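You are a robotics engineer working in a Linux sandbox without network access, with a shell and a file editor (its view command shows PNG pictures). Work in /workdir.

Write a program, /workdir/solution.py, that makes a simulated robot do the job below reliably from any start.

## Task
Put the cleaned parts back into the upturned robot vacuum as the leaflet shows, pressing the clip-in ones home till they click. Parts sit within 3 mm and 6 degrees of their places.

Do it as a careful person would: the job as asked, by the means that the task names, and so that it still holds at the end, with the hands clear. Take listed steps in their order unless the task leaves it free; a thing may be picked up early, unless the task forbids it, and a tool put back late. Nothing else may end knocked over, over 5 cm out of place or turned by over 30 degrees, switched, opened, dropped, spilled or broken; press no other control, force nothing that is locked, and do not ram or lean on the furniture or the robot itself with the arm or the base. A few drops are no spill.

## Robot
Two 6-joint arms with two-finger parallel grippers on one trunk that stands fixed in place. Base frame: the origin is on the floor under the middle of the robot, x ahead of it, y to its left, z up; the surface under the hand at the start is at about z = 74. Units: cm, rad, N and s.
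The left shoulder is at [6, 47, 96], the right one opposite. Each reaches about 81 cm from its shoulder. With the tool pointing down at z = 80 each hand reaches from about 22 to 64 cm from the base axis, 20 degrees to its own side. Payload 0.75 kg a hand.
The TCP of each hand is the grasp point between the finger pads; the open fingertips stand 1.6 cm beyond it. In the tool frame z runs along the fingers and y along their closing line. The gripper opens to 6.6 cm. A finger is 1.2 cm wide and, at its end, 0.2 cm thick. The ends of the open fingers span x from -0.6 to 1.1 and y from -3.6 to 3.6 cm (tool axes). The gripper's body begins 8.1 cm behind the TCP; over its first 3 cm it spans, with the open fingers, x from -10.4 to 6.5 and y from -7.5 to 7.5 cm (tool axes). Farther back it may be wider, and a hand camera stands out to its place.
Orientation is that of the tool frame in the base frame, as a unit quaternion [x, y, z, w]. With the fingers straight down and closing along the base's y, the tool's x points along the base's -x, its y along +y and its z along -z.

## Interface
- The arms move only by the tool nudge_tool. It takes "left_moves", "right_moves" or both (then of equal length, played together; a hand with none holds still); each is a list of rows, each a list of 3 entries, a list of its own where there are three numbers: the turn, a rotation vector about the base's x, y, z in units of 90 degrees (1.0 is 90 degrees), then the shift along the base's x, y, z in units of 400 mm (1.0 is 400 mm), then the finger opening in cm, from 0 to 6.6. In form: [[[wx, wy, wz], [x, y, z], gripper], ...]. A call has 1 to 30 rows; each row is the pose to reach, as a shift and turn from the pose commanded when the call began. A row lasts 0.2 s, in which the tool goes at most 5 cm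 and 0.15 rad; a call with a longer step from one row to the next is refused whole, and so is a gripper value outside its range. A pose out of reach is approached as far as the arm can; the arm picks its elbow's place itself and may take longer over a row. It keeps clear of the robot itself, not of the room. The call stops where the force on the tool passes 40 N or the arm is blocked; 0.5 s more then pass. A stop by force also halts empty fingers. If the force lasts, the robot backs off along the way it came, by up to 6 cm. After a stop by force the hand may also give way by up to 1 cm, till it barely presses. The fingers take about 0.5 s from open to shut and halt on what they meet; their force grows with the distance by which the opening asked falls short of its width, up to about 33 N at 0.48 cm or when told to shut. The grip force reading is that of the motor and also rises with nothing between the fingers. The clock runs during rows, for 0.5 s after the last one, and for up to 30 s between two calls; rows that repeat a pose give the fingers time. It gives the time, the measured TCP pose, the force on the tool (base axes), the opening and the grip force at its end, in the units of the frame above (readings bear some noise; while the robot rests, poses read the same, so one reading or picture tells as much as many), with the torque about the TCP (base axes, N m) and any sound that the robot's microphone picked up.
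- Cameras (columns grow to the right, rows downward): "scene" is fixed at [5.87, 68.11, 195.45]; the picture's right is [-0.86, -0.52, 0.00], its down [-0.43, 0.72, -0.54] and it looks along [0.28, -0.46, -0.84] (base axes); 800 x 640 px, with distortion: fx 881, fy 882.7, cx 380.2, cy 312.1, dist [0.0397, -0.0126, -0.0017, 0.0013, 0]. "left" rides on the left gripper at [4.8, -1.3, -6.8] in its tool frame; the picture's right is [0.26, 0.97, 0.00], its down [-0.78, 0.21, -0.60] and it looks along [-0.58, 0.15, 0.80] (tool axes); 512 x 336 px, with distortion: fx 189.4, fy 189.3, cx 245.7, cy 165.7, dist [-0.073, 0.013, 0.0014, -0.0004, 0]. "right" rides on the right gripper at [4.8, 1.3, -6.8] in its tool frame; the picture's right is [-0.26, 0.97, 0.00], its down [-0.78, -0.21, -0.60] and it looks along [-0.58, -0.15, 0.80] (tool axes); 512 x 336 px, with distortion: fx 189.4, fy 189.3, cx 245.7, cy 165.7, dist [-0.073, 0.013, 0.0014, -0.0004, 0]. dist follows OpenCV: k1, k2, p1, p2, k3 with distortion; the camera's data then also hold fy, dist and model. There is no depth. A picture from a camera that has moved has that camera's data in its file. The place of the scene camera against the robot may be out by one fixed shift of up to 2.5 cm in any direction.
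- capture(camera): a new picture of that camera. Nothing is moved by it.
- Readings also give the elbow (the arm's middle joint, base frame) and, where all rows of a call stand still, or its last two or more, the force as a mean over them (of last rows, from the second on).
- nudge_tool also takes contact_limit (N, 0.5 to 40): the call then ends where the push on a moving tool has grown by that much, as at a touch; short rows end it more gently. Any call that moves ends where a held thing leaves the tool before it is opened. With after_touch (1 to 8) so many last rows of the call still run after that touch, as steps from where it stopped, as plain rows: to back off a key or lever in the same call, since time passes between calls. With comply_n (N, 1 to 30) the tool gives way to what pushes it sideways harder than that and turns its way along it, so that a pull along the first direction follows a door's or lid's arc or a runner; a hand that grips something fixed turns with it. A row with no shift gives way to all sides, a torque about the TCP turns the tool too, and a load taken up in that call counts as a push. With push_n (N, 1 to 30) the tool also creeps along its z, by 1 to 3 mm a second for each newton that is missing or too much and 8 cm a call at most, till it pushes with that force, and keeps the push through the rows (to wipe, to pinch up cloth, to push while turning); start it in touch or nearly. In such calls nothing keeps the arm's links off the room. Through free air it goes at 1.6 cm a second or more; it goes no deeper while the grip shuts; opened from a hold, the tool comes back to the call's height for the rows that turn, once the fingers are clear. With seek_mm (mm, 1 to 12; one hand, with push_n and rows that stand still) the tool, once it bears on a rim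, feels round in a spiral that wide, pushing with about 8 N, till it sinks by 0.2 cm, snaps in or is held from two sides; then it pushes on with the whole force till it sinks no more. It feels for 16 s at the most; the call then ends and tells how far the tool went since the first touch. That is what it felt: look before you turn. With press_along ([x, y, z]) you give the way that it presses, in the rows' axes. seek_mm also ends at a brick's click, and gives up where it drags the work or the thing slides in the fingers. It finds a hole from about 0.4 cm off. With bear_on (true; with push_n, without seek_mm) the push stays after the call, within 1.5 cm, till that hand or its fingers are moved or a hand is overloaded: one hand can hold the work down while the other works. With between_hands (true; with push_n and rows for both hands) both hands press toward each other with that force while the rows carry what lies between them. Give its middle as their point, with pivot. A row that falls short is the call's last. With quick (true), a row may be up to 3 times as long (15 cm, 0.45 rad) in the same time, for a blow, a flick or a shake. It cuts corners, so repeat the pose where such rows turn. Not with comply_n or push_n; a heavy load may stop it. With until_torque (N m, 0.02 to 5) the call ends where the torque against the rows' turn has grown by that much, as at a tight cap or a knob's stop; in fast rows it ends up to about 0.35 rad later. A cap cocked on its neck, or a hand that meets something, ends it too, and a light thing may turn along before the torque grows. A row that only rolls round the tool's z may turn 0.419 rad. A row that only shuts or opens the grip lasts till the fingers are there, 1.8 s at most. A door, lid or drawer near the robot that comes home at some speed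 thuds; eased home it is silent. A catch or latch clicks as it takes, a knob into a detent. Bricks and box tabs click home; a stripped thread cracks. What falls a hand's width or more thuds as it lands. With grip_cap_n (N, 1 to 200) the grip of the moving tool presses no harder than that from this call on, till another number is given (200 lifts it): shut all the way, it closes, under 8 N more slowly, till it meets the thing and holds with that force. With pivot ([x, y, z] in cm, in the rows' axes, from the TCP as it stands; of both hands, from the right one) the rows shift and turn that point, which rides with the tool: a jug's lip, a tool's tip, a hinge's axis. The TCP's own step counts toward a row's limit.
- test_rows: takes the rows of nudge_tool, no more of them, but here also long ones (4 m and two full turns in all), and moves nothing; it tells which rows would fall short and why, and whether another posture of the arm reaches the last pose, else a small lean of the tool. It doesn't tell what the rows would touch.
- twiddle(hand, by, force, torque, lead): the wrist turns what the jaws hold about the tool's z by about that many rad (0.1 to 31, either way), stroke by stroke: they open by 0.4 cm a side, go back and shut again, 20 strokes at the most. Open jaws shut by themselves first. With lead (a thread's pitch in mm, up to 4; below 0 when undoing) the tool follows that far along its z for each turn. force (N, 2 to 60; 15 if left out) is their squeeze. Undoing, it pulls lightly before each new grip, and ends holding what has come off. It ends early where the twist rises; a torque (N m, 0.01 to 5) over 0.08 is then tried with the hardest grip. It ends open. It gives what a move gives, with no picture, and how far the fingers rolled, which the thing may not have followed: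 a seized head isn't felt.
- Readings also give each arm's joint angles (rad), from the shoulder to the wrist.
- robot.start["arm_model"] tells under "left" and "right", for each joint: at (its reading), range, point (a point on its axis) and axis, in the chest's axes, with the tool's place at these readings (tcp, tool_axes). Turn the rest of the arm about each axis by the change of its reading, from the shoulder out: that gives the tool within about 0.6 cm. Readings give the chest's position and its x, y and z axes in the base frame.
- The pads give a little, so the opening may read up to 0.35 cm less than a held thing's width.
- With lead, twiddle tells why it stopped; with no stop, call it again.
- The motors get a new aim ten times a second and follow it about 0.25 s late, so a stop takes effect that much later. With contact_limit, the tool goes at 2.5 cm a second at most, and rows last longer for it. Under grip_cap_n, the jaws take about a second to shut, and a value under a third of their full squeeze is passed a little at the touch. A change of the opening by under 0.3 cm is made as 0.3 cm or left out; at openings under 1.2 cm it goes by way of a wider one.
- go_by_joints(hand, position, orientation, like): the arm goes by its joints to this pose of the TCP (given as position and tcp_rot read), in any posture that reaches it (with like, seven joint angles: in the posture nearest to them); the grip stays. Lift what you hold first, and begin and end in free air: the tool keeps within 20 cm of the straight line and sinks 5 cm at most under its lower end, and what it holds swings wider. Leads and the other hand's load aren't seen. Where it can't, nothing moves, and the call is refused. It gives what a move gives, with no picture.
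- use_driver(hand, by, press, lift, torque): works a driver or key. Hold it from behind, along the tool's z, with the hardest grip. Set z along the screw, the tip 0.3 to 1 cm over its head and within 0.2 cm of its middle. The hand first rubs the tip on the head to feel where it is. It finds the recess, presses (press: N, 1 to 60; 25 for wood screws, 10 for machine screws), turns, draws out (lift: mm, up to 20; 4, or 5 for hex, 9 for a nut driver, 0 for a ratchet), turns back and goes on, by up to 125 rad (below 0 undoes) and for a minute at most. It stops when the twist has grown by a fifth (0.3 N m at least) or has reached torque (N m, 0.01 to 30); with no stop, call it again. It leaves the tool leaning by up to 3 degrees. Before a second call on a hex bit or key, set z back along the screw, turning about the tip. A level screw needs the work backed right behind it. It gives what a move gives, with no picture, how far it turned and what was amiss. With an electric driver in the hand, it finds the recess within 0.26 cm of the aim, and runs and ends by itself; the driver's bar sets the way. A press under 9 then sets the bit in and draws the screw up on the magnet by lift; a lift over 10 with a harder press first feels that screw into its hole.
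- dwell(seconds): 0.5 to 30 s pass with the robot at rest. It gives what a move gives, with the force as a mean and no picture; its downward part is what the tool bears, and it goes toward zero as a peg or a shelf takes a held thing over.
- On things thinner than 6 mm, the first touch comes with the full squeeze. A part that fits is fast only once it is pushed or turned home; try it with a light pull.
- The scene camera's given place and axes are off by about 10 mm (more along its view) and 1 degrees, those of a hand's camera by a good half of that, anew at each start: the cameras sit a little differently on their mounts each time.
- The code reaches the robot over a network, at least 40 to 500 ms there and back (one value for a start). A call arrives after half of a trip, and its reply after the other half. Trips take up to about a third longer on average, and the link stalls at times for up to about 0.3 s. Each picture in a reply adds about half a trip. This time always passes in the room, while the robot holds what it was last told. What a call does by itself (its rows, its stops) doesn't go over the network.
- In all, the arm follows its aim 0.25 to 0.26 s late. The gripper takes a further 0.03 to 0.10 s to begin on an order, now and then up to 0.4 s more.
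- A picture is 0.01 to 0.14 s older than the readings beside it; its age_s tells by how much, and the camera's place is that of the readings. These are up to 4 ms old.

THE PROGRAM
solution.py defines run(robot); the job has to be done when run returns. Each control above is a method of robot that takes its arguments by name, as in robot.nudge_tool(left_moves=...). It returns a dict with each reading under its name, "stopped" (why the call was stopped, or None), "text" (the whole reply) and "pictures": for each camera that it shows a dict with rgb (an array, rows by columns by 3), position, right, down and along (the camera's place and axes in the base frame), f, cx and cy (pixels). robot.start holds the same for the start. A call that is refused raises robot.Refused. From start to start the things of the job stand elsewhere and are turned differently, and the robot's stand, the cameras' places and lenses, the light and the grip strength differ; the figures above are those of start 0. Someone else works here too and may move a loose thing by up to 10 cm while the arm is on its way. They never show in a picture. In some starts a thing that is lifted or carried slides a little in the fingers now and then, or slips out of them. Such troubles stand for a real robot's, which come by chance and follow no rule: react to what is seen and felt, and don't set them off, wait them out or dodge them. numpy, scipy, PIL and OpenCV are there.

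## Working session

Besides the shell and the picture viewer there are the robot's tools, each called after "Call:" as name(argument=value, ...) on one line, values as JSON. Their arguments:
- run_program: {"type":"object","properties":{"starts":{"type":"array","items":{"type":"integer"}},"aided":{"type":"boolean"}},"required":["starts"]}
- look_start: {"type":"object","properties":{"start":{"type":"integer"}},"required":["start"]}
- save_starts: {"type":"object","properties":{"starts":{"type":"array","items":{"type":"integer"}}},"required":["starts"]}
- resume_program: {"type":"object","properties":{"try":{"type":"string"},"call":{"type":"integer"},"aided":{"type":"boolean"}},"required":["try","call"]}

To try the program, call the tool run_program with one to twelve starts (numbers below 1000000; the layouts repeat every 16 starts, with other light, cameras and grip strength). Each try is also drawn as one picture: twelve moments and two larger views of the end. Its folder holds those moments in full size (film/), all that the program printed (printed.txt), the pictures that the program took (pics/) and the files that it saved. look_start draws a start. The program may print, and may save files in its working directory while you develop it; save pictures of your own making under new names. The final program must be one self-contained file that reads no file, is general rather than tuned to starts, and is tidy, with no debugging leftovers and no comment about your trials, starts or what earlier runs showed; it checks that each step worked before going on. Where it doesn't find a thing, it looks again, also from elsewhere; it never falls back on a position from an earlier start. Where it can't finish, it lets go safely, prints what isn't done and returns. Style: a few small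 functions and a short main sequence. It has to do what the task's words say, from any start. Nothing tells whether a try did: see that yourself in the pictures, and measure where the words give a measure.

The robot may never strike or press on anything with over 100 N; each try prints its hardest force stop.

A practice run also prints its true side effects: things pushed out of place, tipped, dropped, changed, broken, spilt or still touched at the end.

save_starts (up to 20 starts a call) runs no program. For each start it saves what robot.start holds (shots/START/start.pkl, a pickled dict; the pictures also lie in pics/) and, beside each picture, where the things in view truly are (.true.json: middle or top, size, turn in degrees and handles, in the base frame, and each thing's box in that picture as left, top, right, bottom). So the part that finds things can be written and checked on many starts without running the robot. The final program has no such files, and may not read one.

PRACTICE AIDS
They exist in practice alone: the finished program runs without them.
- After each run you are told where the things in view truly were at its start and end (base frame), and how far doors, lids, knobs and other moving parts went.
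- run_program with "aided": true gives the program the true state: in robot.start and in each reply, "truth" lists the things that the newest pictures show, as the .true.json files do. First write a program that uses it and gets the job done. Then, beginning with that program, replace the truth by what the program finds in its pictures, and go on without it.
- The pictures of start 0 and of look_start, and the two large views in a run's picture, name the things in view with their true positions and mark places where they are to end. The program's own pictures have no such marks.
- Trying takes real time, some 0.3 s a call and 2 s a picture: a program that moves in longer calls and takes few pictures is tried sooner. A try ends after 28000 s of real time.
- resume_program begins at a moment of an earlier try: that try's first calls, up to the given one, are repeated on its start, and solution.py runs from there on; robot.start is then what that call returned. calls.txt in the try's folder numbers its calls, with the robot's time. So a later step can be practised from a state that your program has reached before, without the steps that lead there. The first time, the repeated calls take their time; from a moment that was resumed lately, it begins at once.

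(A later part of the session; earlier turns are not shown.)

Call:
run_program(starts=[148,149,152,154,155,156,157,158,159,164,165,180])

```text
start 148: the program ran to its end; ended at 1827 s after 1209 calls; force stops 0; side effects: none; picture: runs/031_start148/film.png
truly, at the start (base frame, cm): robot vacuum middle [51.6, -6.6, 77.9], turned -91.0 degrees; battery pack middle [43.9, 37.4, 75.0], turned 65.0 degrees; brush roller middle [31.8, -25.3, 75.4], turned 85.0 degrees; brush roller middle [43.9, -51.4, 75.4], turned -175.0 degrees; foam filter middle [33.7, -41.1, 74.6], turned 162.0 degrees; pleated filter middle [36.5, -58.2, 74.7], turned -156.0 degrees; battery cover middle [62.6, 29.0, 74.5], turned -150.0 degrees; drive wheel unit middle [51.4, 18.5, 75.6], turned -163.0 degrees; drive wheel unit middle [38.4, 22.1, 75.6], turned 79.0 degrees; swivel caster middle [35.4, 38.9, 75.7], turned 8.0 degrees; side brush middle [60.8, 18.4, 74.8], turned -49.0 degrees; side brush middle [51.6, 37.4, 74.8], turned 86.0 degrees; roller guard middle [44.6, -34.7, 75.2], turned -101.0 degrees; dust cassette middle [76.5, -26.5, 76.0], turned -19.0 degrees; cassette lid middle [64.1, -50.5, 74.5], turned -32.0 degrees
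truly, at the end (base frame, cm): robot vacuum middle [49.1, -9.3, 77.9], turned -101.0 degrees; brush roller middle [47.9, -9.2, 80.2], turned -101.0 degrees; brush roller middle [51.2, -9.7, 80.2], turned -101.0 degrees; battery cover middle [42.2, -8.0, 80.9], turned 78.0 degrees; drive wheel unit middle [51.8, 1.6, 80.7], turned 79.0 degrees; drive wheel unit middle [47.3, -20.5, 80.7], turned 79.0 degrees; swivel caster middle [36.9, -6.9, 81.3], turned 79.0 degrees; side brush middle [37.9, -16.3, 81.9], turned -102.0 degrees; side brush middle [41.4, 1.4, 81.9], turned 78.0 degrees; roller guard middle [49.5, -9.4, 81.5], turned 79.0 degrees; dust cassette middle [58.2, -11.2, 79.4], turned -101.0 degrees; cassette lid middle [58.2, -11.2, 81.3], turned 79.0 degrees

start 149: the program ran to its end; ended at 1769 s after 1231 calls; force stops 0; side effects: none; picture: runs/031_start149/film.png
truly, at the start (base frame, cm): robot vacuum middle [47.3, -1.1, 77.9], turned -85.0 degrees; battery pack middle [46.4, 26.2, 75.0], turned -170.0 degrees; brush roller middle [35.1, -30.5, 75.4], turned -88.0 degrees; brush roller middle [41.4, -30.4, 75.4], turned -97.0 degrees; foam filter middle [34.0, -49.7, 74.6], turned 77.0 degrees; pleated filter middle [41.9, -46.5, 74.7], turned 122.0 degrees; battery cover middle [35.8, 31.9, 74.5], turned 6.0 degrees; drive wheel unit middle [56.2, 36.0, 75.6], turned 5.0 degrees; drive wheel unit middle [30.9, 44.0, 75.6], turned 146.0 degrees; swivel caster middle [52.6, 20.2, 75.7], turned -162.0 degrees; side brush middle [59.4, 24.3, 74.8], turned 93.0 degrees; side brush middle [54.9, 46.0, 74.8], turned -175.0 degrees; roller guard middle [51.7, -30.7, 75.2], turned -93.0 degrees; dust cassette middle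 [67.3, -26.3, 76.0], turned -56.0 degrees; cassette lid middle [63.3, -43.6, 74.5], turned 83.0 degrees
truly, at the end (base frame, cm): robot vacuum middle [46.1, -3.4, 77.9], turned -92.0 degrees; brush roller middle [45.1, -3.4, 80.2], turned -92.0 degrees; brush roller middle [48.3, -3.4, 80.2], turned -92.0 degrees; battery cover middle [39.1, -3.2, 80.9], turned 88.0 degrees; drive wheel unit middle [47.0, 7.9, 80.7], turned -92.0 degrees; drive wheel unit middle [46.2, -14.7, 80.7], turned 88.0 degrees; swivel caster middle [33.7, -3.0, 81.3], turned 88.0 degrees; side brush middle [36.8, 5.9, 81.9], turned -92.0 degrees; roller guard middle [46.6, -3.4, 81.5], turned -92.0 degrees; dust cassette middle [55.4, -3.7, 79.4], turned -92.0 degrees; cassette lid middle [55.4, -3.7, 81.3], turned 88.0 degrees

start 152: the program ran to its end; ended at 1943 s after 1176 calls; force stops 0; side effects: none; picture: runs/031_start152/film.png
truly, at the start (base frame, cm): robot vacuum middle [37.7, -6.6, 77.9], turned -88.0 degrees; battery pack middle [31.3, 15.5, 75.0], turned 50.0 degrees; brush roller middle [31.9, -26.3, 75.4], turned 5.0 degrees; brush roller middle [67.1, -25.9, 75.4], turned 94.0 degrees; foam filter middle [43.7, -27.1, 74.6], turned -96.0 degrees; pleated filter middle [35.3, -56.3, 74.7], turned -97.0 degrees; battery cover middle [38.1, 43.3, 74.5], turned 84.0 degrees; drive wheel unit middle [26.4, 39.6, 75.6], turned -101.0 degrees; drive wheel unit middle [43.1, 18.3, 75.6], turned -91.0 degrees; swivel caster middle [34.5, 28.3, 75.7], turned -134.0 degrees; side brush middle [52.6, 26.2, 74.8], turned 63.0 degrees; side brush middle [52.6, 37.4, 74.8], turned -107.0 degrees; roller guard middle [28.9, -39.3, 75.2],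 turned 170.0 degrees; dust cassette middle [52.0, -34.3, 76.0], turned -94.0 degrees; cassette lid middle [51.0, -46.7, 74.5], turned -171.0 degrees; leaflet middle [68.6, 24.1, 87.3], turned -91.0 degrees
truly, at the end (base frame, cm): robot vacuum middle [37.8, -6.6, 77.9], turned -88.0 degrees; brush roller middle [36.6, -6.7, 80.2], turned -88.0 degrees; brush roller middle [39.9, -6.5, 80.2], turned -88.0 degrees; battery cover middle [30.8, -6.8, 80.9], turned -88.0 degrees; drive wheel unit middle [37.8, 4.8, 80.8], turned 92.0 degrees; drive wheel unit middle [38.6, -17.8, 80.7], turned 92.0 degrees; swivel caster middle [25.4, -7.0, 81.3], turned 90.0 degrees; side brush middle [28.5, -15.9, 81.9], turned -88.0 degrees; side brush middle [27.8, 2.1, 81.9], turned -88.0 degrees; roller guard middle [38.3, -6.5, 81.5], turned 92.0 degrees; dust cassette middle [47.0, -6.2, 79.4], turned -88.0 degrees; cassette lid middle [47.0, -6.2, 81.3], turned -89.0 degrees

start 154: the program ran to its end; ended at 1531 s after 1031 calls; force stops 0; side effects: none; picture: runs/031_start154/film.png
truly, at the start (base frame, cm): robot vacuum middle [40.3, -12.0, 77.9], turned -85.0 degrees; battery pack middle [26.7, 11.1, 75.0], turned -82.0 degrees; brush roller middle [24.2, -50.6, 75.4], turned 70.0 degrees; brush roller middle [31.2, -47.0, 75.4], turned -90.0 degrees; foam filter middle [25.7, -65.9, 74.6], turned 160.0 degrees; pleated filter middle [38.3, -60.2, 74.7], turned -85.0 degrees; battery cover middle [34.8, 21.0, 74.5], turned 162.0 degrees; drive wheel unit middle [49.5, 12.3, 75.6], turned -160.0 degrees; drive wheel unit middle [28.3, 32.4, 75.6], turned -50.0 degrees; swivel caster middle [41.7, 8.8, 75.7], turned -85.0 degrees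; side brush middle [21.6, 11.7, 74.8], turned -90.0 degrees; side brush middle [47.3, 37.7, 74.8], turned -38.0 degrees; roller guard middle [41.6, -43.2, 75.2], turned -114.0 degrees; dust cassette middle [61.9, -44.0, 76.0], turned 39.0 degrees; cassette lid middle [53.0, -60.9, 74.5], turned -164.0 degrees
truly, at the end (base frame, cm): robot vacuum middle [40.8, -11.9, 77.9], turned -85.0 degrees; brush roller middle [39.6, -12.1, 80.2], turned -85.0 degrees; brush roller middle [42.9, -11.7, 80.2], turned -85.0 degrees; battery cover middle [33.8, -12.6, 80.9], turned -85.0 degrees; drive wheel unit middle [40.2, -0.6, 80.7], turned -84.0 degrees; drive wheel unit middle [42.3, -23.1, 80.7], turned 96.0 degrees; swivel caster middle [28.4, -13.1, 81.3], turned -82.0 degrees; side brush middle [21.6, 11.7, 74.8], turned -89.0 degrees; side brush middle [47.3, 37.7, 74.8], turned -38.0 degrees; roller guard middle [41.3, -11.9, 81.5], turned 95.0 degrees; dust cassette middle [50.0, -11.0, 79.4], turned -85.0 degrees; cassette lid middle [50.0, -11.0, 81.3], turned -85.0 degrees
[952] the right arm was stopped on its way
[963] the right arm was stopped on its way
[974] the right arm was stopped on its way
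[985] the right arm was stopped on its way
[996] the right arm was stopped on its way
[1007] the right arm was stopped on its way
[1018] the right arm was stopped on its way
[1029] the right arm was stopped on its way
[1029] Stopped: the side brush could not be brought to its place. Not done: side brush, side brush.

start 155: the program ran to its end; ended at 1580 s after 1110 calls; force stops 0; side effects: none; picture: runs/031_start155/film.png
truly, at the start (base frame, cm): robot vacuum middle [39.9, -8.6, 77.9], turned -91.0 degrees; battery pack middle [37.9, 33.7, 75.0], turned 22.0 degrees; brush roller middle [23.7, -33.6, 75.4], turned 93.0 degrees; brush roller middle [30.0, -35.0, 75.4], turned -101.0 degrees; foam filter middle [37.7, -56.4, 74.6], turned 125.0 degrees; pleated filter middle [24.1, -56.7, 74.7], turned 124.0 degrees; battery cover middle [26.5, 31.2, 74.5], turned 67.0 degrees; drive wheel unit middle [36.8, 19.4, 75.6], turned 38.0 degrees; drive wheel unit middle [54.5, 36.7, 75.6], turned 175.0 degrees; swivel caster middle [36.3, 43.3, 75.7], turned 48.0 degrees; side brush middle [29.1, 17.5, 74.8], turned -85.0 degrees; side brush middle [53.4, 25.4, 74.8], turned -68.0 degrees; roller guard middle [39.9, -38.5, 75.2], turned -93.0 degrees; dust cassette middle [65.5, -18.5, 76.0], turned -151.0 degrees; cassette lid middle [56.5, -35.8, 74.5], turned -145.0 degrees; leaflet middle [69.9, 18.7, 87.3], turned -89.0 degrees
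truly, at the end (base frame, cm): robot vacuum middle [40.1, -8.4, 77.9], turned -90.0 degrees; brush roller middle [38.9, -8.4, 80.2], turned -90.0 degrees; brush roller middle [42.2, -8.5, 80.2], turned -91.0 degrees; battery cover middle [33.1, -8.3, 80.9], turned 90.0 degrees; drive wheel unit middle [40.5, -19.7, 80.7], turned 89.0 degrees; drive wheel unit middle [40.7, 3.0, 80.7], turned 89.0 degrees; swivel caster middle [27.7, -8.3, 81.3], turned -92.0 degrees; side brush middle [30.4, -17.3, 81.9], turned 90.0 degrees; side brush middle [30.6, 0.7, 81.9], turned 89.0 degrees; roller guard middle [40.6, -8.4, 81.5], turned 89.0 degrees; dust cassette middle [49.4, -8.4, 79.4], turned -91.0 degrees; cassette lid middle [49.4, -8.4, 81.3], turned -91.0 degrees

start 156: the program ran to its end; ended at 2154 s after 1305 calls; force stops 0; side effects: none; picture: runs/031_start156/film.png
truly, at the start (base frame, cm): robot vacuum middle [48.5, -10.4, 77.9], turned -90.0 degrees; battery pack middle [35.8, 9.8, 75.0], turned 11.0 degrees; brush roller middle [32.7, -40.5, 75.4], turned -87.0 degrees; brush roller middle [39.3, -43.3, 75.4], turned -91.0 degrees; foam filter middle [45.5, -56.7, 74.6], turned -83.0 degrees; pleated filter middle [42.3, -66.7, 74.7], turned 74.0 degrees; battery cover middle [36.1, 23.2, 74.5], turned -163.0 degrees; drive wheel unit middle [47.2, 35.1, 75.6], turned 112.0 degrees; drive wheel unit middle [51.3, 11.3, 75.6], turned -48.0 degrees; swivel caster middle [54.3, 24.9, 75.7], turned 4.0 degrees; side brush middle [62.9, 15.0, 74.8], turned -170.0 degrees; side brush middle [61.3, 22.9, 74.8], turned 125.0 degrees; roller guard middle [49.2, -40.1, 75.2], turned -72.0 degrees; dust cassette middle [60.3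, -35.6, 76.0], turned -85.0 degrees; cassette lid middle [71.9, -58.5, 74.5], turned 62.0 degrees
truly, at the end (base frame, cm): robot vacuum middle [48.5, -10.3, 77.9], turned -90.0 degrees; brush roller middle [47.4, -10.3, 80.2], turned -90.0 degrees; brush roller middle [50.7, -10.3, 80.2], turned -90.0 degrees; battery cover middle [41.5, -10.3, 80.9], turned -90.0 degrees; drive wheel unit middle [48.9, -21.6, 80.7], turned -90.0 degrees; drive wheel unit middle [49.0, 1.0, 80.7], turned 90.0 degrees; swivel caster middle [36.1, -10.3, 81.3], turned -92.0 degrees; side brush middle [38.9, -1.3, 81.9], turned 89.0 degrees; side brush middle [38.8, -19.3, 81.9], turned -90.0 degrees; roller guard middle [49.0, -10.3, 81.5], turned -90.0 degrees; dust cassette middle [57.8, -10.4, 79.4], turned -90.0 degrees; cassette lid middle [57.8, -10.4, 81.3], turned 90.0 degrees
[716] the cassette lid does not go into its place

start 157: the program ran to its end; ended at 1911 s after 1161 calls; force stops 0; side effects: none; picture: runs/031_start157/film.png
truly, at the start (base frame, cm): robot vacuum middle [45.5, -10.9, 77.9], turned -90.0 degrees; battery pack middle [50.2, 13.8, 75.0], turned 81.0 degrees; brush roller middle [43.1, -40.6, 75.4], turned 87.0 degrees; brush roller middle [32.1, -42.4, 75.4], turned -81.0 degrees; foam filter middle [31.1, -64.0, 74.6], turned -12.0 degrees; pleated filter middle [39.3, -59.7, 74.7], turned -35.0 degrees; battery cover middle [51.1, 31.5, 74.5], turned -13.0 degrees; drive wheel unit middle [36.9, 11.4, 75.6], turned -85.0 degrees; drive wheel unit middle [27.4, 10.4, 75.6], turned -8.0 degrees; swivel caster middle [24.6, -0.9, 75.7], turned 122.0 degrees; side brush middle [60.2, 23.9, 74.8], turned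 -97.0 degrees; side brush middle [34.9, 37.5, 74.8], turned -105.0 degrees; roller guard middle [57.2, -47.1, 75.2], turned -176.0 degrees; dust cassette middle [61.6, -35.5, 76.0], turned -170.0 degrees; cassette lid middle [55.6, -58.8, 74.5], turned -35.0 degrees; leaflet middle [74.0, 17.0, 87.3], turned -90.0 degrees
truly, at the end (base frame, cm): robot vacuum middle [42.7, -14.0, 77.9], turned -103.0 degrees; brush roller middle [41.6, -13.7, 80.2], turned -103.0 degrees; brush roller middle [44.7, -14.4, 80.2], turned -103.0 degrees; foam filter middle [50.3, -22.2, 82.3], turned -101.0 degrees; pleated filter middle [53.0, -12.6, 81.7], turned -140.0 degrees; battery cover middle [35.8, -12.5, 80.9], turned -103.0 degrees; drive wheel unit middle [36.9, 11.4, 75.6], turned -85.0 degrees; drive wheel unit middle [27.4, 10.4, 75.6], turned -8.0 degrees; swivel caster middle [24.6, -0.9, 75.7], turned 122.0 degrees; side brush middle [60.2, 23.9, 74.8], turned -97.0 degrees; side brush middle [34.9, 37.5, 74.8], turned -105.0 degrees; roller guard middle [43.1, -14.2, 81.5], turned -103.0 degrees; dust cassette middle [51.0, -19.5, 81.9], turned -101.0 degrees; cassette lid middle [55.6, -58.8, 74.5], turned -35.0 degrees
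[554] the dust cassette lies askew
[636] a part is no longer in the fingers
[735] the pleated filter lies askew
[803] the pleated filter lies askew
[871] the pleated filter does not go into its place
[926] the pleated filter has tipped in the fingers
[1012] the pleated filter does not go into its place
[1099] the pleated filter was not found
[1109] the pleated filter lies askew
[1160] the pleated filter was not found
[1160] Stopped: the pleated filter could not be brought to its place. Not done: pleated filter, cassette lid, swivel caster, wheel unit, wheel unit, side brush, side brush.

start 158: the program ran to its end; ended at 2129 s after 1198 calls; force stops 0; side effects: none; picture: runs/031_start158/film.png
truly, at the start (base frame, cm): robot vacuum middle [46.5, -3.3, 77.9], turned -90.0 degrees; battery pack middle [58.1, 21.7, 75.0], turned 48.0 degrees; brush roller middle [33.8, -30.5, 75.4], turned -87.0 degrees; brush roller middle [41.5, -29.8, 75.4], turned -82.0 degrees; foam filter middle [40.4, -47.1, 74.6], turned 21.0 degrees; battery cover middle [34.1, 33.0, 74.5], turned 72.0 degrees; drive wheel unit middle [55.4, 32.4, 75.6], turned -101.0 degrees; drive wheel unit middle [36.0, 22.6, 75.6], turned 1.0 degrees; swivel caster middle [52.9, 43.4, 75.7], turned -43.0 degrees; side brush middle [36.9, 45.4, 74.8], turned -164.0 degrees; side brush middle [47.9, 23.6, 74.8], turned 97.0 degrees; roller guard middle [51.4, -29.8, 75.2], turned -102.0 degrees; dust cassette middle [67.1, -25.3, 76.0], turned -2.0 degrees; cassette lid middle [65.4, -45.0, 74.5], turned -60.0 degrees
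truly, at the end (base frame, cm): robot vacuum middle [46.3, -3.5, 77.9], turned -91.0 degrees; brush roller middle [45.1, -3.5, 80.2], turned -91.0 degrees; brush roller middle [48.3, -3.5, 80.2], turned -91.0 degrees; battery cover middle [39.3, -3.4, 80.9], turned -91.0 degrees; drive wheel unit middle [46.9, 7.8, 80.8], turned 89.0 degrees; drive wheel unit middle [46.6, -14.8, 80.8], turned 89.0 degrees; swivel caster middle [33.9, -3.3, 81.3], turned -93.0 degrees; side brush middle [36.8, 5.7, 81.9], turned -90.0 degrees; side brush middle [36.5, -12.3, 81.9], turned 89.0 degrees; roller guard middle [46.8, -3.5, 81.5], turned -91.0 degrees; dust cassette middle [55.6, -3.6, 79.4], turned -91.0 degrees; cassette lid middle [55.6, -3.6, 81.3], turned 89.0 degrees

start 159: the program ran to its end; ended at 2149 s after 1229 calls; force stops 0; side effects: none; picture: runs/031_start159/film.png
truly, at the start (base frame, cm): robot vacuum middle [49.6, 2.6, 77.9], turned -91.0 degrees; battery pack middle [37.1, 28.4, 75.0], turned 106.0 degrees; brush roller middle [32.8, -23.8, 75.4], turned -96.0 degrees; brush roller middle [41.0, -24.4, 75.4], turned -107.0 degrees; foam filter middle [38.3, -42.6, 74.6], turned -13.0 degrees; pleated filter middle [53.3, -45.6, 74.7], turned 78.0 degrees; battery cover middle [38.5, 40.2, 74.5], turned 94.0 degrees; drive wheel unit middle [52.8, 24.1, 75.6], turned -112.0 degrees; drive wheel unit middle [48.3, 41.5, 75.6], turned 87.0 degrees; swivel caster middle [49.3, 48.3, 75.7], turned -158.0 degrees; side brush middle [58.6, 33.9, 74.8], turned -21.0 degrees; side brush middle [59.1, 52.4, 74.8], turned 62.0 degrees; roller guard middle [56.0, -24.0, 75.2], turned -97.0 degrees; dust cassette middle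 [68.7, -39.0, 76.0], turned 172.0 degrees; cassette lid middle [71.3, -24.6, 74.5], turned 75.0 degrees
truly, at the end (base frame, cm): robot vacuum middle [48.2, 0.3, 77.9], turned -98.0 degrees; brush roller middle [47.1, 0.3, 80.2], turned -98.0 degrees; brush roller middle [50.2, 0.0, 80.2], turned -98.0 degrees; battery cover middle [41.2, 1.2, 80.9], turned -98.0 degrees; drive wheel unit middle [47.1, -11.0, 80.7], turned 83.0 degrees; drive wheel unit middle [50.2, 11.4, 80.7], turned 82.0 degrees; swivel caster middle [35.9, 1.9, 81.3], turned 85.0 degrees; side brush middle [37.4, -7.4, 81.9], turned -97.0 degrees; side brush middle [39.9, 10.5, 81.9], turned -97.0 degrees; roller guard middle [48.7, 0.2, 81.5], turned -98.0 degrees; dust cassette middle [57.4, -1.0, 79.4], turned -98.0 degrees; cassette lid middle [57.4, -1.0, 81.5], turned 82.0 degrees
[1093] the side brush has turned on its stub

start 164: the program ran to its end; ended at 2110 s after 1178 calls; force stops 0; side effects: none; picture: runs/031_start164/film.png
truly, at the start (base frame, cm): robot vacuum middle [51.6, -6.6, 77.9], turned -91.0 degrees; battery pack middle [43.9, 37.4, 75.0], turned 65.0 degrees; brush roller middle [31.8, -25.3, 75.4], turned 85.0 degrees; brush roller middle [43.9, -51.4, 75.4], turned -175.0 degrees; foam filter middle [33.7, -41.1, 74.6], turned 162.0 degrees; pleated filter middle [36.5, -58.2, 74.7], turned -156.0 degrees; battery cover middle [62.6, 29.0, 74.5], turned -150.0 degrees; drive wheel unit middle [51.4, 18.5, 75.6], turned -163.0 degrees; drive wheel unit middle [38.4, 22.1, 75.6], turned 79.0 degrees; swivel caster middle [35.4, 38.9, 75.7], turned 8.0 degrees; side brush middle [60.8, 18.4, 74.8], turned -49.0 degrees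; side brush middle [51.6, 37.4, 74.8], turned 86.0 degrees; roller guard middle [44.6, -34.7, 75.2], turned -101.0 degrees; dust cassette middle [76.5, -26.5, 76.0], turned -19.0 degrees; cassette lid middle [64.1, -50.5, 74.5], turned -32.0 degrees
truly, at the end (base frame, cm): robot vacuum middle [50.3, -9.4, 77.9], turned -99.0 degrees; brush roller middle [49.2, -9.2, 80.2], turned -99.0 degrees; brush roller middle [52.4, -9.6, 80.2], turned -99.0 degrees; battery cover middle [43.3, -8.3, 80.9], turned 82.0 degrees; drive wheel unit middle [49.1, -20.6, 80.8], turned 81.0 degrees; drive wheel unit middle [52.4, 1.7, 80.7], turned 81.0 degrees; swivel caster middle [38.0, -7.5, 81.3], turned 82.0 degrees; side brush middle [39.4, -16.8, 81.9], turned -99.0 degrees; side brush middle [42.1, 1.0, 81.9], turned 80.0 degrees; roller guard middle [50.7, -9.4, 81.5], turned 81.0 degrees; dust cassette middle [59.4, -10.7, 79.4], turned -98.0 degrees; cassette lid middle [59.4, -10.7, 81.3], turned 81.0 degrees

start 165: the program ran to its end; ended at 1740 s after 1113 calls; force stops 0; side effects: none; picture: runs/031_start165/film.png
truly, at the start (base frame, cm): robot vacuum middle [47.3, -1.1, 77.9], turned -85.0 degrees; battery pack middle [46.4, 26.2, 75.0], turned -170.0 degrees; brush roller middle [35.1, -30.5, 75.4], turned -88.0 degrees; brush roller middle [41.4, -30.4, 75.4], turned -97.0 degrees; foam filter middle [34.0, -49.7, 74.6], turned 77.0 degrees; pleated filter middle [41.9, -46.5, 74.7], turned 122.0 degrees; battery cover middle [35.8, 31.9, 74.5], turned 6.0 degrees; drive wheel unit middle [56.2, 36.0, 75.6], turned 5.0 degrees; drive wheel unit middle [30.9, 44.0, 75.6], turned 146.0 degrees; swivel caster middle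 [52.6, 20.2, 75.7], turned -162.0 degrees; side brush middle [59.4, 24.3, 74.8], turned 93.0 degrees; side brush middle [54.9, 46.0, 74.8], turned -175.0 degrees; roller guard middle [51.7, -30.7, 75.2], turned -93.0 degrees; dust cassette middle [67.3, -26.3, 76.0], turned -56.0 degrees; cassette lid middle [63.3, -43.6, 74.5], turned 83.0 degrees
truly, at the end (base frame, cm): robot vacuum middle [45.9, -3.7, 77.9], turned -93.0 degrees; brush roller middle [44.8, -3.6, 80.2], turned -93.0 degrees; brush roller middle [48.0, -3.9, 80.2], turned -93.0 degrees; battery cover middle [38.9, -3.3, 80.9], turned 86.0 degrees; drive wheel unit middle [47.0, 7.6, 80.8], turned -93.0 degrees; drive wheel unit middle [45.7, -15.1, 80.8], turned 87.0 degrees; swivel caster middle [33.5, -3.0, 81.3], turned 88.0 degrees; side brush middle [36.8, 5.8, 81.9], turned -94.0 degrees; side brush middle [35.8, -12.1, 81.9], turned 87.0 degrees; roller guard middle [46.4, -3.7, 81.5], turned -94.0 degrees; dust cassette middle [55.2, -4.2, 79.4], turned -93.0 degrees; cassette lid middle [55.2, -4.2, 81.3], turned 87.0 degrees

start 180: the program ran to its end; ended at 2208 s after 1264 calls; force stops 0; side effects: none; picture: runs/031_start180/film.png
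truly, at the start (base frame, cm): robot vacuum middle [51.6, -6.6, 77.9], turned -91.0 degrees; battery pack middle [43.9, 37.4, 75.0], turned 65.0 degrees; brush roller middle [31.8, -25.3, 75.4], turned 85.0 degrees; brush roller middle [43.9, -51.4, 75.4], turned -175.0 degrees; foam filter middle [33.7, -41.1, 74.6], turned 162.0 degrees; pleated filter middle [36.5, -58.2, 74.7], turned -156.0 degrees; battery cover middle [62.6, 29.0, 74.5], turned -150.0 degrees; drive wheel unit middle [51.4, 18.5, 75.6], turned -163.0 degrees; drive wheel unit middle [38.4, 22.1, 75.6], turned 79.0 degrees; swivel caster middle [35.4, 38.9, 75.7], turned 8.0 degrees; side brush middle [60.8, 18.4, 74.8], turned -49.0 degrees; side brush middle [51.6, 37.4, 74.8], turned 86.0 degrees; roller guard middle [44.6, -34.7, 75.2], turned -101.0 degrees; dust cassette middle [76.5, -26.5, 76.0], turned -19.0 degrees; cassette lid middle [64.1, -50.5, 74.5], turned -32.0 degrees
truly, at the end (base frame, cm): robot vacuum middle [49.5, -9.2, 77.9], turned -100.0 degrees; brush roller middle [48.4, -9.1, 80.2], turned -99.0 degrees; brush roller middle [51.7, -9.5, 80.2], turned -100.0 degrees; battery cover middle [42.6, -8.1, 80.9], turned 80.0 degrees; drive wheel unit middle [48.1, -20.5, 80.8], turned -100.0 degrees; drive wheel unit middle [51.9, 1.8, 80.8], turned 80.0 degrees; swivel caster middle [37.3, -7.2, 81.3], turned 80.0 degrees; side brush middle [38.6, -16.5, 81.9], turned -100.0 degrees; side brush middle [41.6, 1.2, 81.9], turned 80.0 degrees; roller guard middle [50.0, -9.3, 81.5], turned 80.0 degrees; dust cassette middle [58.7, -10.8, 79.4], turned -100.0 degrees; cassette lid middle [58.7, -10.8, 81.3], turned 80.0 degrees
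[1106] the side brush has tipped in the fingers
```

```bash
cd /workdir; grep -n -A14 "side brush" runs/031_start154/trace.txt | head -40 | cut -c1-260
```

```text
207:[908] choose_route n0 NONE side brush at [21.46 11.61 73.9 ]
208:[908] choose_route n0 side brush right w2.2 tilt 14/15 turn 180 from [25. 8.] to [ 32. -22.]
209:[908] choose_route n0 side brush right w2.2 tilt -9/-10 turn 180 from [27. 7.] to [ 32. -22.]
210:[908] choose_route n0 side brush right w2.2 tilt -19/-20 turn 180 from [26. 10.] to [ 32. -22.]
211:[908] choose_route n0 side brush right w2.2 tilt -14/-15 turn 180 from [28. 9.] to [ 32. -22.]
212:[908] choose_route n0 side brush right w2.2 tilt -14/-15 turn 180 from [24. 11.] to [ 32. -22.]
213:[908] choose_route n0 side brush right w2.2 tilt 14/15 turn 180 from [25. 10.] to [ 32. -22.]
214:[908] choose_route n0 side brush right w2.2 tilt -14/-15 turn 180 from [24. 7.] to [ 32. -22.]
215:[908] choose_route n0 side brush right w2.2 tilt 14/15 turn 180 from [25. 6.] to [ 32. -22.]
216:[908] choose_route n0 side brush right w2.2 tilt 24/25 turn 180 from [24. 12.] to [ 32. -22.]
217:[908] choose_route n0 side brush right w2.2 tilt -29/-30 turn 180 from [25. 12.] to [ 32. -22.]
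218:[908] choose_route n0 side brush right w2.2 tilt -19/-20 turn 180 from [24. 10.] to [ 32. -22.]
219:[908] choose_route n0 side brush right w2.2 tilt -14/-15 turn 180 from [25. 9.] to [ 32. -22.]
220:[908] choose_route n0 side brush right w2.2 tilt -19/-20 turn 180 from [26. 12.] to [ 32. -22.]
221:[908] choose_route n0 side brush right w2.2 tilt -19/-20 turn 180 from [28. 12.] to [ 32. -22.]
222:[908] choose_route n0 side brush right w2.2 tilt 24/25 turn 180 from [24. 13.] to [ 32. -22.]
223:[908] choose_route n0 side brush right w2.2 tilt -34/-35 turn 180 from [25. 13.] to [ 32. -22.]
224:[908] choose_route n0 side brush right w2.2 tilt -24/-25 turn 180 from [26. 13.] to [ 32. -22.]
225:[908] choose_route n0 side brush right w2.2 tilt -24/-25 turn 180 from [28. 14.] to [ 32. -22.]
226:[908] choose_route n0 side brush right w2.2 tilt -19/-20 turn 180 from [28. 12.] to [ 32. -22.]
227:[908] choose_route n0 side brush right w2.2 tilt -19/-20 turn 180 from [31. 12.] to [ 32. -22.]
228:[908] choose_route n0 side brush right w2.2 tilt 14/15 turn 180 from [23. 9.] to [ 32. -22.]
229:[908] choose_route n0 side brush right w2.2 tilt 9/10 turn 180 from [23. 8.] to [ 32. -22.]
230:[908] choose_route n0 side brush right w2.2 tilt -14/-15 turn 180 from [28. 9.] to [ 32. -22.]
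231:[908] choose_route n0 side brush right w2.2 tilt 14/15 turn 0 from [31. 8.] to [ 32. -22.]
232:[908] choose_route n0 side brush right w2.2 tilt -34/-35 turn 180 from [25. 15.] to [ 32. -22.]
233:[908] choose_route n0 side brush right w2.2 tilt 29/30 turn 0 from [27. 16.] to [ 32. -22.]
234:[908] choose_route n0 side brush right w2.2 tilt -19/-20 turn 180 from [24. 13.] to [ 32. -22.]
235:[908] choose_route n0 side brush right w2.2 tilt 24/25 turn 180 from [25. 14.] to [ 32. -22.]
236:[908] choose_route n0 side brush right w2.2 tilt -19/-20 turn 180 from [31. 12.] to [ 32. -22.]
237:[908] choose_route n0 side brush left w2.2 tilt -1/0 turn None from [34. 12.] to [28. 12.]
238:[908] choose_route n0 side brush right w2.2 tilt 1/0 turn 0 from [23. 5.] to [ 32. -22.]
239:[908] choose_route n0 side brush right w2.2 tilt 1/0 turn 0 from [23. 2.] to [ 32. -22.]
240-[909] STOP None [('left hand out of reach, approached as far as the arm can', "row 20 (row 20: the arm would meet the robot's body; short by 1.0 cm and 0.0 rad)")]
241-[914] STOP None [('left hand out of reach, approached as far as the arm can', "row 1 (row 1: the arm would meet the robot's body; short by 0.5 cm and 0.0 rad)")]
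242-[919] STOP None [('left hand out of reach, approached as far as the arm can', "row 1 (row 1: the arm would meet the robot's body; short by 0.4 cm and 0.0 rad)")]
243-[922] STOP None [('left hand out of reach, approached as far as the arm can', "row 1 (row 1: the arm would meet the robot's body; short by 0.4 cm and 0.0 rad)")]
244-[935] approach n25 [-0.02 -0.04 0.22] rot [ 1.8 0.5 -0.2]
245-[936] STOP None [('left hand out of reach, approached as far as the arm can', "row 1 (row 1: the arm would meet the robot's body; short by 0.6 cm and 0.0 rad)")]
246-[937] STOP None [('left hand out of reach, approached as far as the arm can', "row 1 (row 1: the arm would meet the robot's body; short by 0.9 cm and 0.0 rad)")]
```

```bash
cd /workdir; awk '/dust cassette/{f=1} f' runs/031_start157/trace.txt | head -90 | cut -c1-220
```

```text
[477] choose_route n0 dust cassette right w0.2 tilt 13/15 turn 0 from [ 62. -36.] to [ 56. -11.]
[486] approach n6 [-0.12 -0.04 -0.01] rot [-0.1 -0. 0.1]
[491] lower n5 above -0.01 off [-0. -0.1] rot [-0.2 0.4 -0.3] F [ 6.4 2.7 -1. ]
[494] check n0 q0.92 w0.10 held [-0.0 -0.0 -0.13] [1.4 -0.7 0.3]
[497] check n0 q0.91 w0.10 held [-0.0 -0.0 -0.13] [1.4 -0.7 0.3]
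[497] find_deck_again n0 q0.60 a72 d [0.07 0.05 0.04] | rel [-0.07 -0.09 6.4] [-1.7 0.8 -0.1]
[518] approach n21 [0.06 0.01 0.1 ] rot [0.2 0.2 0. ]
[524] lower n6 above 1.11 off [ 0.06 -0.09] rot [ 0.4 -0.8 -0.2] F [-1.6 -2. 3.8]
[525] check n0 q0.85 w0.17 held [-0.0 -0.0 -0.13] [1.4 -0.7 0.3]
[525] find_deck_again n0 q0.74 a82 d [-0.01 0.02 -0.02] | rel [0.1 0.04 2.4] [0.7 0.4 -0.2]
[537] approach n6 [0.05 0.22 0.98] rot [ 1. -1. -0.1]
[540] lower n3 above 2.38 off [0.05 0.24] rot [ 1.3 -1.2 -0.2] F [-4.9 -0.8 8.7]
[541] lean n1 -3.5 tip [ 55.87 -11.32 83.16] F [-4.8 -3. 9.4]
[542] lean n1 -3.5 tip [ 55.88 -11.32 83.16] F [ 1.4 3. 15.1]
[543] lean n1 -3.5 tip [ 55.88 -11.32 83.16] F [-4.6 -2.2 17.5]
[544] lean n1 -3.5 tip [ 55.88 -11.32 83.16] F [ 3.2 4. 23.3]
[545] lean n1 -3.5 tip [ 55.88 -11.32 83.16] F [ 0.7 2.1 25.3]
[546] lean n1 -3.5 tip [ 55.87 -11.32 83.16] F [-1.7 -0.9 25.3]
[547] lean n1 -3.5 tip [ 55.87 -11.32 83.16] F [-2.3 -1.2 29.1]
[548] lean n1 -3.5 tip [ 55.87 -11.32 83.17] F [-4.8 -2.8 32.3]
[549] lean n1 -3.5 tip [ 55.88 -11.32 83.16] F [-9.5 -6.9 34.3]
[550] lean n1 31.5 tip [ 55.87 -11.3 83.17] F [-5.2 -2.6 7.3]
[551] press n23 NOT HOME clicked False
[554] find_deck_again n0 q0.62 a188 d [ 0.13 -0.41 -0.07]
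[554] lies_in_bay n3 False [1.04 -0.16 1.52] [-3.1 -13.3 1.1]
[554] !! the dust cassette lies askew
[554] choose_route n0 dust cassette right w0.2 tilt -25/-25 turn 0 from [ 55. -13.] to [ 55. -12.]
[562] approach n6 [ 0. -0.11 0.1 ] rot [ 0.1 -0.4 0.2]
[572] lower n10 above 0.01 off [ 0.07 -0.08] rot [ 1.1 -1.2 -0.2] F [-2.9 -1.9 1.2]
[575] check n0 q1.19 w0.10 held [-0.04 0.01 0.03] [-0.1 1.3 -0.3]
[577] check n0 q1.23 w0.10 held [-0.04 0.01 0.03] [-0.1 1.3 -0.3]
[577] find_deck_again n0 q0.83 a63 d [0.01 0.03 0.06] | rel [0.01 -0.05 6.58] [0.1 0.1 -0.7]
[583] approach n6 [ 0.02 -0.06 0.14] rot [ 0.3 -0.7 -0. ]
[593] lower n10 above -0.00 off [ 0.11 -0.09] rot [ 0. -1.1 -0.7] F [6.9 2. 2.3]
[594] check n0 q1.04 w0.10 held [-0.04 0.01 0.03] [-0.1 1.3 -0.3]
[594] find_deck_again n0 q0.57 a71 d [0.1 0. 0.01] | rel [0.02 0.11 1.3] [1.1 -0.0 -0.9]
[605] approach n7 [ 0.04 -0.07 0.13] rot [ 0. -0.2 -0.5]
[609] lower n4 above 0.87 off [ 0.07 -0.06] rot [ 0.4 -0.8 -0.6] F [6.8 3.3 6.9]
[610] lean n1 -3.5 tip [ 55.48 -11.95 81.66] F [0.8 0. 9.5]
[611] lean n1 -3.5 tip [ 55.46 -11.94 81.64] F [-4.5 -4.2 11.6]
[612] lean n1 -3.5 tip [ 55.45 -11.95 81.65] F [ 2.3 -0.5 14.6]
[613] lean n1 -3.5 tip [ 55.45 -11.96 81.64] F [-3.1 -3.6 16.8]
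[614] lean n1 -3.5 tip [ 55.44 -11.98 81.64] F [-0.5 -2.4 20.6]
[615] HEARD snap F [-2.9 -3.1 22.8]
[615] lean n1 -3.5 tip [ 55.48 -11.97 81.54] F [-2.9 -3.1 22.8]
[616] lean n1 21.0 tip [ 55.47 -11.96 81.53] F [-1.7 -2.2 5.5]
[617] press n20 HOME clicked True
[620] choose_route n0 foam filter right w5.2 tilt 11/10 turn 180 from [ 31. -64.] to [ 55. -15.]
[628] approach n6 [-0.1 -0.01 0.14] rot [-0.1 0.2 0.1]
[632] lower n4 above 0.00 off [-0.1 0.14] rot [-0.1 0.2 -0.3] F [ 0.9 -0.8 2.8]
[635] check n0 q1.01 w3.25 held [-0.16 -0.0 0.15] [-0.4 -1.0 -0.1]
[636] !! a part is no longer in the fingers
[638] choose_route n0 foam filter right w4.6 tilt 15/15 turn 0 from [ 35. -64.] to [ 55. -15.]
[646] approach n6 [-0.1 0.02 0.03] rot [0. 0.1 0. ]
[650] lower n4 above 0.01 off [-0.07 -0. ] rot [ 0.1 0.3 -0.3] F [-1.5 0.4 1.9]
[653] check n0 q1.07 w2.87 held [0.09 -0.0 -0.06] [-0.0 -0.9 0.6]
[656] check n0 q0.87 w2.87 held [-0.03 -0.0 -0.08] [-0.0 1.9 0.6]
[656] find_deck_again n0 q0.64 a75 d [-0.14 -0.03 -0. ] | rel [0.49 -0.16 5.72] [-2.4 0.8 0.6]
[661] approach n5 [-0.07 -0.06 0.02] rot [-0.6 0.7 -0. ]
[665] lower n4 above 0.01 off [ 0.11 -0.01] rot [-0.2 -0. -0.1] F [-3. -1.4 0.8]
[666] check n0 q0.55 w2.87 held [-0.03 -0.0 -0.08] [-0.0 1.9 0.6]
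[666] find_deck_again n0 q0.60 a56 d [-0.04 -0.01 -0. ] | rel [-0.02 0.13 3.41] [-0.1 -0.2 0.1]
[677] approach n7 [ 0.02 -0.11 0.02] rot [-0.1 0.2 0.1]
[682] lower n5 above 0.65 off [0.08 0.02] rot [ 0.3 -0.8 -0.2] F [5.5 2.4 5.5]
[683] press n14 HOME clicked False
[686] choose_route n0 pleated filter right w4.6 tilt 14/15 turn 180 from [ 40. -60.] to [ 55. -14.]
[694] approach n6 [-0.08 0.02 0.11] rot [ 0.1 0.3 -0.1]
[699] lower n5 above -0.05 off [ 0.26 -0.15] rot [ 0.2 0.6 -0.1] F [-4.8 0.9 1.7]
[702] check n0 q1.11 w4.48 held [0.31 0.01 -0.04] [-0.1 -0.2 -0.3]
[705] check n0 q1.05 w4.48 held [0.31 0.01 -0.04] [-0.1 -0.2 -0.3]
[705] find_deck_again n0 q0.55 a104 d [0.01 0.13 0.02] | rel [0.45 -0.06 4.62] [-1.1 -2.5 -0.2]
[711] approach n6 [-0.03 0.04 0.08] rot [ 0. -0.3 0.1]
[714] lower n3 above -0.16 off [ 0.02 -0.13] rot [ 0.1 -0.4 -0.1] F [ 0.7 -0.5 4.4]
[715] check n0 q0.99 w4.48 held [0.31 0.01 -0.04] [-0.1 -0.2 -0.3]
[715] find_deck_again n0 q0.59 a80 d [ 0.04 -0.02 -0.09] | rel [0.12 0.02 1.96] [0.2 0.0 -0.2]
[717] HEARD pop F [ 3.   0.2 -5.2]
[725] approach n6 [0.07 0.5 1.24] rot [ 1.7 -1.3 0.8]
[731] lower n6 above 2.46 off [0.46 0.25] rot [ 1.9 -2.4 0.5] F [-3.1 -1.3 14.5]
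[732] press n14 NOT HOME clicked False
[735] find_deck_again n0 q0.57 a186 d [ 0.15 -0.11 -0.02]
[735] lies_in_bay n3 False [0.78 0.93 2.73] [-0.5 -0.7 37.1]
[735] !! the pleated filter lies askew
[735] choose_route n0 pleated filter right w5.2 tilt -11/-10 turn 180 from [ 54. -14.] to [ 55. -15.]
[746] approach n9 [-0.07 -0.03 -0.1 ] rot [ 0.3 -0.6 -0.4]
[751] lower n5 above -0.24 off [-0.07 -0.06] rot [ 0.3 -0.6 -0.4] F [-2.1 -1.3 2.2]
[754] check n0 q1.01 w5.08 held [-0.19 0.01 -0.22] [-0.4 0.9 -0.4]
[756] check n0 q1.01 w5.08 held [-0.19 0.01 -0.22] [-0.4 0.9 -0.4]
[756] find_deck_again n0 q0.82 a89 d [-0.02 0.05 0.1 ] | rel [0.06 0.45 5.94] [1.4 -1.1 0.5]
[762] approach n6 [ 0. -0.04 0.09] rot [-0.3 0.3 -0.1]
[768] lower n6 above 0.22 off [-0.23 -0.22] rot [-0.1 0.2 0. ] F [0.5 1.1 0.7]
```

```bash
cd /workdir; sed -n 246,290p runs/031_start154/trace.txt | cut -c1-230; cat src/c_robot_model.py
```

```text
[937] STOP None [('left hand out of reach, approached as far as the arm can', "row 1 (row 1: the arm would meet the robot's body; short by 0.9 cm and 0.0 rad)")]
[941] STOP None [('left hand out of reach, approached as far as the arm can', "row 1 (row 1: the arm would meet the robot's body; short by 0.3 cm and 0.0 rad)")]
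[942] lower n7 above 1.41 off [ 0.01 -0.1 ] rot [ 1.6 0.3 -0.3] F [ 1.4 -1.1 -1.5]
[944] drag n36 side brush by [ 5.36 -4.5 0. ]
[947] choose_route n0 side brush right w2.2 tilt -35/-35 turn 0 from [21. 12.] to [ 32. -22.]
[950] STOP None [('right hand out of reach, approached as far as the arm can', "row 11 (row 11: the arm would meet the robot's body; short by 0.7 cm and 0.0 rad)")]
[951] STOP None [('right hand out of reach, approached as far as the arm can', "row 1 (row 1: the arm would meet the robot's body; short by 0.9 cm and 0.017 rad)")]
[952] STOP None [('right hand out of reach, approached as far as the arm can', "row 1 (row 1: the arm would meet the robot's body; short by 0.8 cm and 0.017 rad)")]
[952] !! the right arm was stopped on its way
[957] choose_route n0 side brush right w2.2 tilt -35/-35 turn 0 from [21. 12.] to [ 32. -22.]
[961] STOP None [('right hand out of reach, approached as far as the arm can', "row 11 (row 11: the arm would meet the robot's body; short by 1.0 cm and 0.0 rad)")]
[962] STOP None [('right hand out of reach, approached as far as the arm can', "row 1 (row 1: the arm would meet the robot's body; short by 0.8 cm and 0.017 rad)")]
[963] STOP None [('right hand out of reach, approached as far as the arm can', "row 1 (row 1: the arm would meet the robot's body; short by 0.8 cm and 0.017 rad)")]
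[963] !! the right arm was stopped on its way
[968] choose_route n0 side brush right w2.2 tilt -35/-35 turn 0 from [21. 12.] to [ 32. -22.]
[972] STOP None [('right hand out of reach, approached as far as the arm can', "row 11 (row 11: the arm would meet the robot's body; short by 0.7 cm and 0.0 rad)")]
[973] STOP None [('right hand out of reach, approached as far as the arm can', "row 1 (row 1: the arm would meet the robot's body; short by 0.7 cm and 0.017 rad)")]
[974] STOP None [('right hand out of reach, approached as far as the arm can', "row 1 (row 1: the arm would meet the robot's body; short by 0.7 cm and 0.035 rad)")]
[974] !! the right arm was stopped on its way
[979] choose_route n0 side brush right w2.2 tilt -34/-35 turn 0 from [21. 12.] to [ 32. -22.]
[983] STOP None [('right hand out of reach, approached as far as the arm can', "row 10 (row 10: the arm would meet the robot's body; short by 1.2 cm and 0.0 rad)")]
[984] STOP None [('right hand out of reach, approached as far as the arm can', "row 1 (row 1: the arm would meet the robot's body; short by 1.1 cm and 0.017 rad)")]
[985] STOP None [('right hand out of reach, approached as far as the arm can', "row 1 (row 1: the arm would meet the robot's body; short by 1.0 cm and 0.017 rad)")]
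[985] !! the right arm was stopped on its way
[990] choose_route n0 side brush right w2.2 tilt -34/-35 turn 0 from [21. 12.] to [ 32. -22.]
[994] STOP None [('right hand out of reach, approached as far as the arm can', "row 11 (row 11: the arm would meet the robot's body; short by 2.0 cm and 0.0 rad)")]
[995] STOP None [('right hand out of reach, approached as far as the arm can', "row 1 (row 1: the arm would meet the robot's body; short by 1.6 cm and 0.017 rad)")]
[996] STOP None [('right hand out of reach, approached as far as the arm can', "row 1 (row 1: the arm would meet the robot's body; short by 1.5 cm and 0.017 rad)")]
[996] !! the right arm was stopped on its way
[1001] choose_route n0 side brush right w2.2 tilt -34/-35 turn 0 from [21. 12.] to [ 32. -22.]
[1005] STOP None [('right hand out of reach, approached as far as the arm can', "row 10 (row 10: the arm would meet the robot's body; short by 2.3 cm and 0.0 rad)")]
[1006] STOP None [('right hand out of reach, approached as far as the arm can', "row 1 (row 1: the arm would meet the robot's body; short by 1.7 cm and 0.017 rad)")]
[1007] STOP None [('right hand out of reach, approached as far as the arm can', "row 1 (row 1: the arm would meet the robot's body; short by 1.7 cm and 0.017 rad)")]
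[1007] !! the right arm was stopped on its way
[1012] choose_route n0 side brush right w2.2 tilt -34/-35 turn 0 from [21. 12.] to [ 32. -22.]
[1016] STOP None [('right hand out of reach, approached as far as the arm can', "row 11 (row 11: the arm would meet the robot's body; short by 1.5 cm and 0.0 rad)")]
[1017] STOP None [('right hand out of reach, approached as far as the arm can', "row 1 (row 1: the arm would meet the robot's body; short by 1.2 cm and 0.035 rad)")]
[1018] STOP None [('right hand out of reach, approached as far as the arm can', "row 1 (row 1: the arm would meet the robot's body; short by 1.0 cm and 0.017 rad)")]
[1018] !! the right arm was stopped on its way
[1023] choose_route n0 side brush right w2.2 tilt -34/-35 turn 0 from [21. 12.] to [ 32. -22.]
[1027] STOP None [('right hand out of reach, approached as far as the arm can', "row 10 (row 10: the arm would meet the robot's body; short by 1.7 cm and 0.0 rad)")]
[1028] STOP None [('right hand out of reach, approached as far as the arm can', "row 1 (row 1: the arm would meet the robot's body; short by 1.5 cm and 0.017 rad)")]
[1029] STOP None [('right hand out of reach, approached as far as the arm can', "row 1 (row 1: the arm would meet the robot's body; short by 1.4 cm and 0.017 rad)")]
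[1029] !! the right arm was stopped on its way
[1029] !! Stopped: the side brush could not be brought to its place. Not done: side brush, side brush.


# ---------------------------------------------------------------- the robot's build

SHOULDER = {"left": np.array([6.0, 47.0, 96.0]), "right": np.array([6.0, -47.0, 96.0])}
MIRROR = {"left": -1, "right": 1}
UPPER_ARM, FOREARM, HAND, BEND = 30.58, 30.0, 19.97, 0.196
TIP = 1.6                       # the fingertips stand this far beyond the TCP
WIDE = 6.6
DOWN = pose(turn=np.diag([-1.0, 1.0, -1.0]))


def about(axis, angle):
    """Rotation matrices about y (1) or z (2) for an array of angles."""
    R, i, j = np.zeros(np.shape(angle) + (3, 3)), (axis + 1) % 3, (axis + 2) % 3
    R[..., axis, axis], R[..., i, i], R[..., j, j] = 1, np.cos(angle), np.cos(angle)
    R[..., j, i], R[..., i, j] = np.sin(angle), -np.sin(angle)
    return R


def links(side, q):
    """Elbow, wrist and tool pose for joint angles (one set or many)."""
    s, (waist, shoulder, elbow, roll, wrist, turn) = MIRROR[side], np.moveaxis(q, -1, 0)
    base = about(2, s * waist)
    forearm = base @ about(1, shoulder + elbow)
    knee = SHOULDER[side] + UPPER_ARM * (base @ about(1, shoulder + BEND))[..., 2]
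    centre = knee + FOREARM * forearm[..., 2]
    T = np.zeros(np.shape(waist) + (4, 4))
    T[..., :3, :3] = forearm @ about(2, s * roll) @ about(1, wrist) @ about(2, s * turn)
    T[..., :3, 3], T[..., 3, 3] = centre + HAND * T[..., :3, 2], 1
    return knee, centre, T


def forward(side, q):
    return links(side, q)[2]


def inverse(side, T, reach=60.0):
    """Joint angles for tool poses (one or many), elbow up and wrist bent down. What is too far is drawn in."""
    w = T[..., :3, 3] - HAND * T[..., :3, 2] - SHOULDER[side]
    far = np.clip(np.linalg.norm(w, axis=-1), 5, reach)
    waist, slope = np.arctan2(w[..., 1], w[..., 0]), np.arctan2(np.hypot(w[..., 0], w[..., 1]), w[..., 2])
    upper = slope - np.arccos(np.clip((UPPER_ARM ** 2 + far ** 2 - FOREARM ** 2) / (2 * UPPER_ARM * far), -1, 1))
    lower = slope + np.arccos(np.clip((FOREARM ** 2 + far ** 2 - UPPER_ARM ** 2) / (2 * FOREARM * far), -1, 1))
    M, s = np.swapaxes(about(2, waist) @ about(1, lower), -1, -2) @ T[..., :3, :3], MIRROR[side]
    return np.stack([s * waist, upper - BEND, lower - upper + BEND, s * np.arctan2(M[..., 1, 2], M[..., 0, 2]),
                     np.arccos(np.clip(M[..., 2, 2], -1, 1)), s * np.arctan2(M[..., 2, 1], -M[..., 2, 0])], -1)


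def jacobian(side, q):
    """Shift and turn of the tool, in the base's axes, for each radian of each joint."""
    here, moved = forward(side, q), forward(side, q + 1e-5 * np.eye(6))
    return np.array([np.r_[(T - here)[:3, 3], untwist(T @ inv(here))[3:]] for T in moved]).T * 1e5


def nominal_mount(side):
    s = MIRROR[side]
    u, _, v = np.linalg.svd(np.array([[-0.26 * s, 0.97, 0], [-0.78, -0.21 * s, -0.6], [-0.58, -0.15 * s, 0.8]]).T)
    return pose([4.8, 1.3 * s, -6.8], u @ v)


def finger_edges(opening):
    """The edges of the fingertips, by which a hand camera learns where it sits."""
    shape, h = Shape(0.2), opening / 2
    for k in (-1, 1):
        a, b, c, d = np.array([(-0.16, h, TIP), (0.82, h, TIP), (-0.16, h + 0.19, TIP), (0.82, h + 0.19, TIP)]) * [1, k, 1]
        A, B, C, D = np.array([(-1.57, h + 0.38, -2.4), (1.62, h + 0.38, -2.4),
                               (-0.7, h + 1.26, -0.9), (1.32, h + 1.26, -0.9)]) * [1, k, 1]
        outer, near, far = unit(np.cross([d - c, B - b, A - a], [D - c, D - b, C - a]))
        inner, outer, near, far = -k * Y, outer * np.sign(outer[1] * k), near * np.sign(near[0]), -far * np.sign(far[0])
        for u, v, n1, n2, kind in [(a, b, inner, Z, ROUND), (a, A, inner, far, ROUND), (d, D, outer, near, ROUND),
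                                   (b, B, inner, near, SOLID), (c, C, outer, far, ROUND)]:
            shape.line(u, v, n1, n2, 0, kind, BLACK)
        tip = np.array([a, b, c, d])
        shape.hull(np.r_[tip, tip + 1.8 * (np.array([A, B, C, D]) - tip)], 0.06)
    return shape


def finger_lumps(opening):
    """What the fingers hide from the hand camera."""
    shape = Shape()
    blade = [(-0.25, 0, TIP), (0.77, 0, TIP), (-0.25, 0.2, TIP), (0.77, 0.2, TIP),
             (-2.9, 0.4, -6), (2.2, 0.6, -6), (1.75, 2.2, -3), (-1.95, 2.2, -3), (-1.65, 0.35, -2.4)]
    root = [(1.75, 0.4, -1.9), (1.75, 2.2, -1.9), (2.35, 0.4, -3.5), (2.95, 2.3, -3.5), (2.35, 0.4, -7),
            (2.95, 2.3, -7), (-2.25, 0.4, -7), (-2.25, 2.3, -7), (-2.25, 2.2, -2)]
    for k in (-1, 1):
        for points in (blade, root):
            shape.hull((np.array(points) + [0, opening / 2, 0]) * [1, k, 1])
    return shape
```

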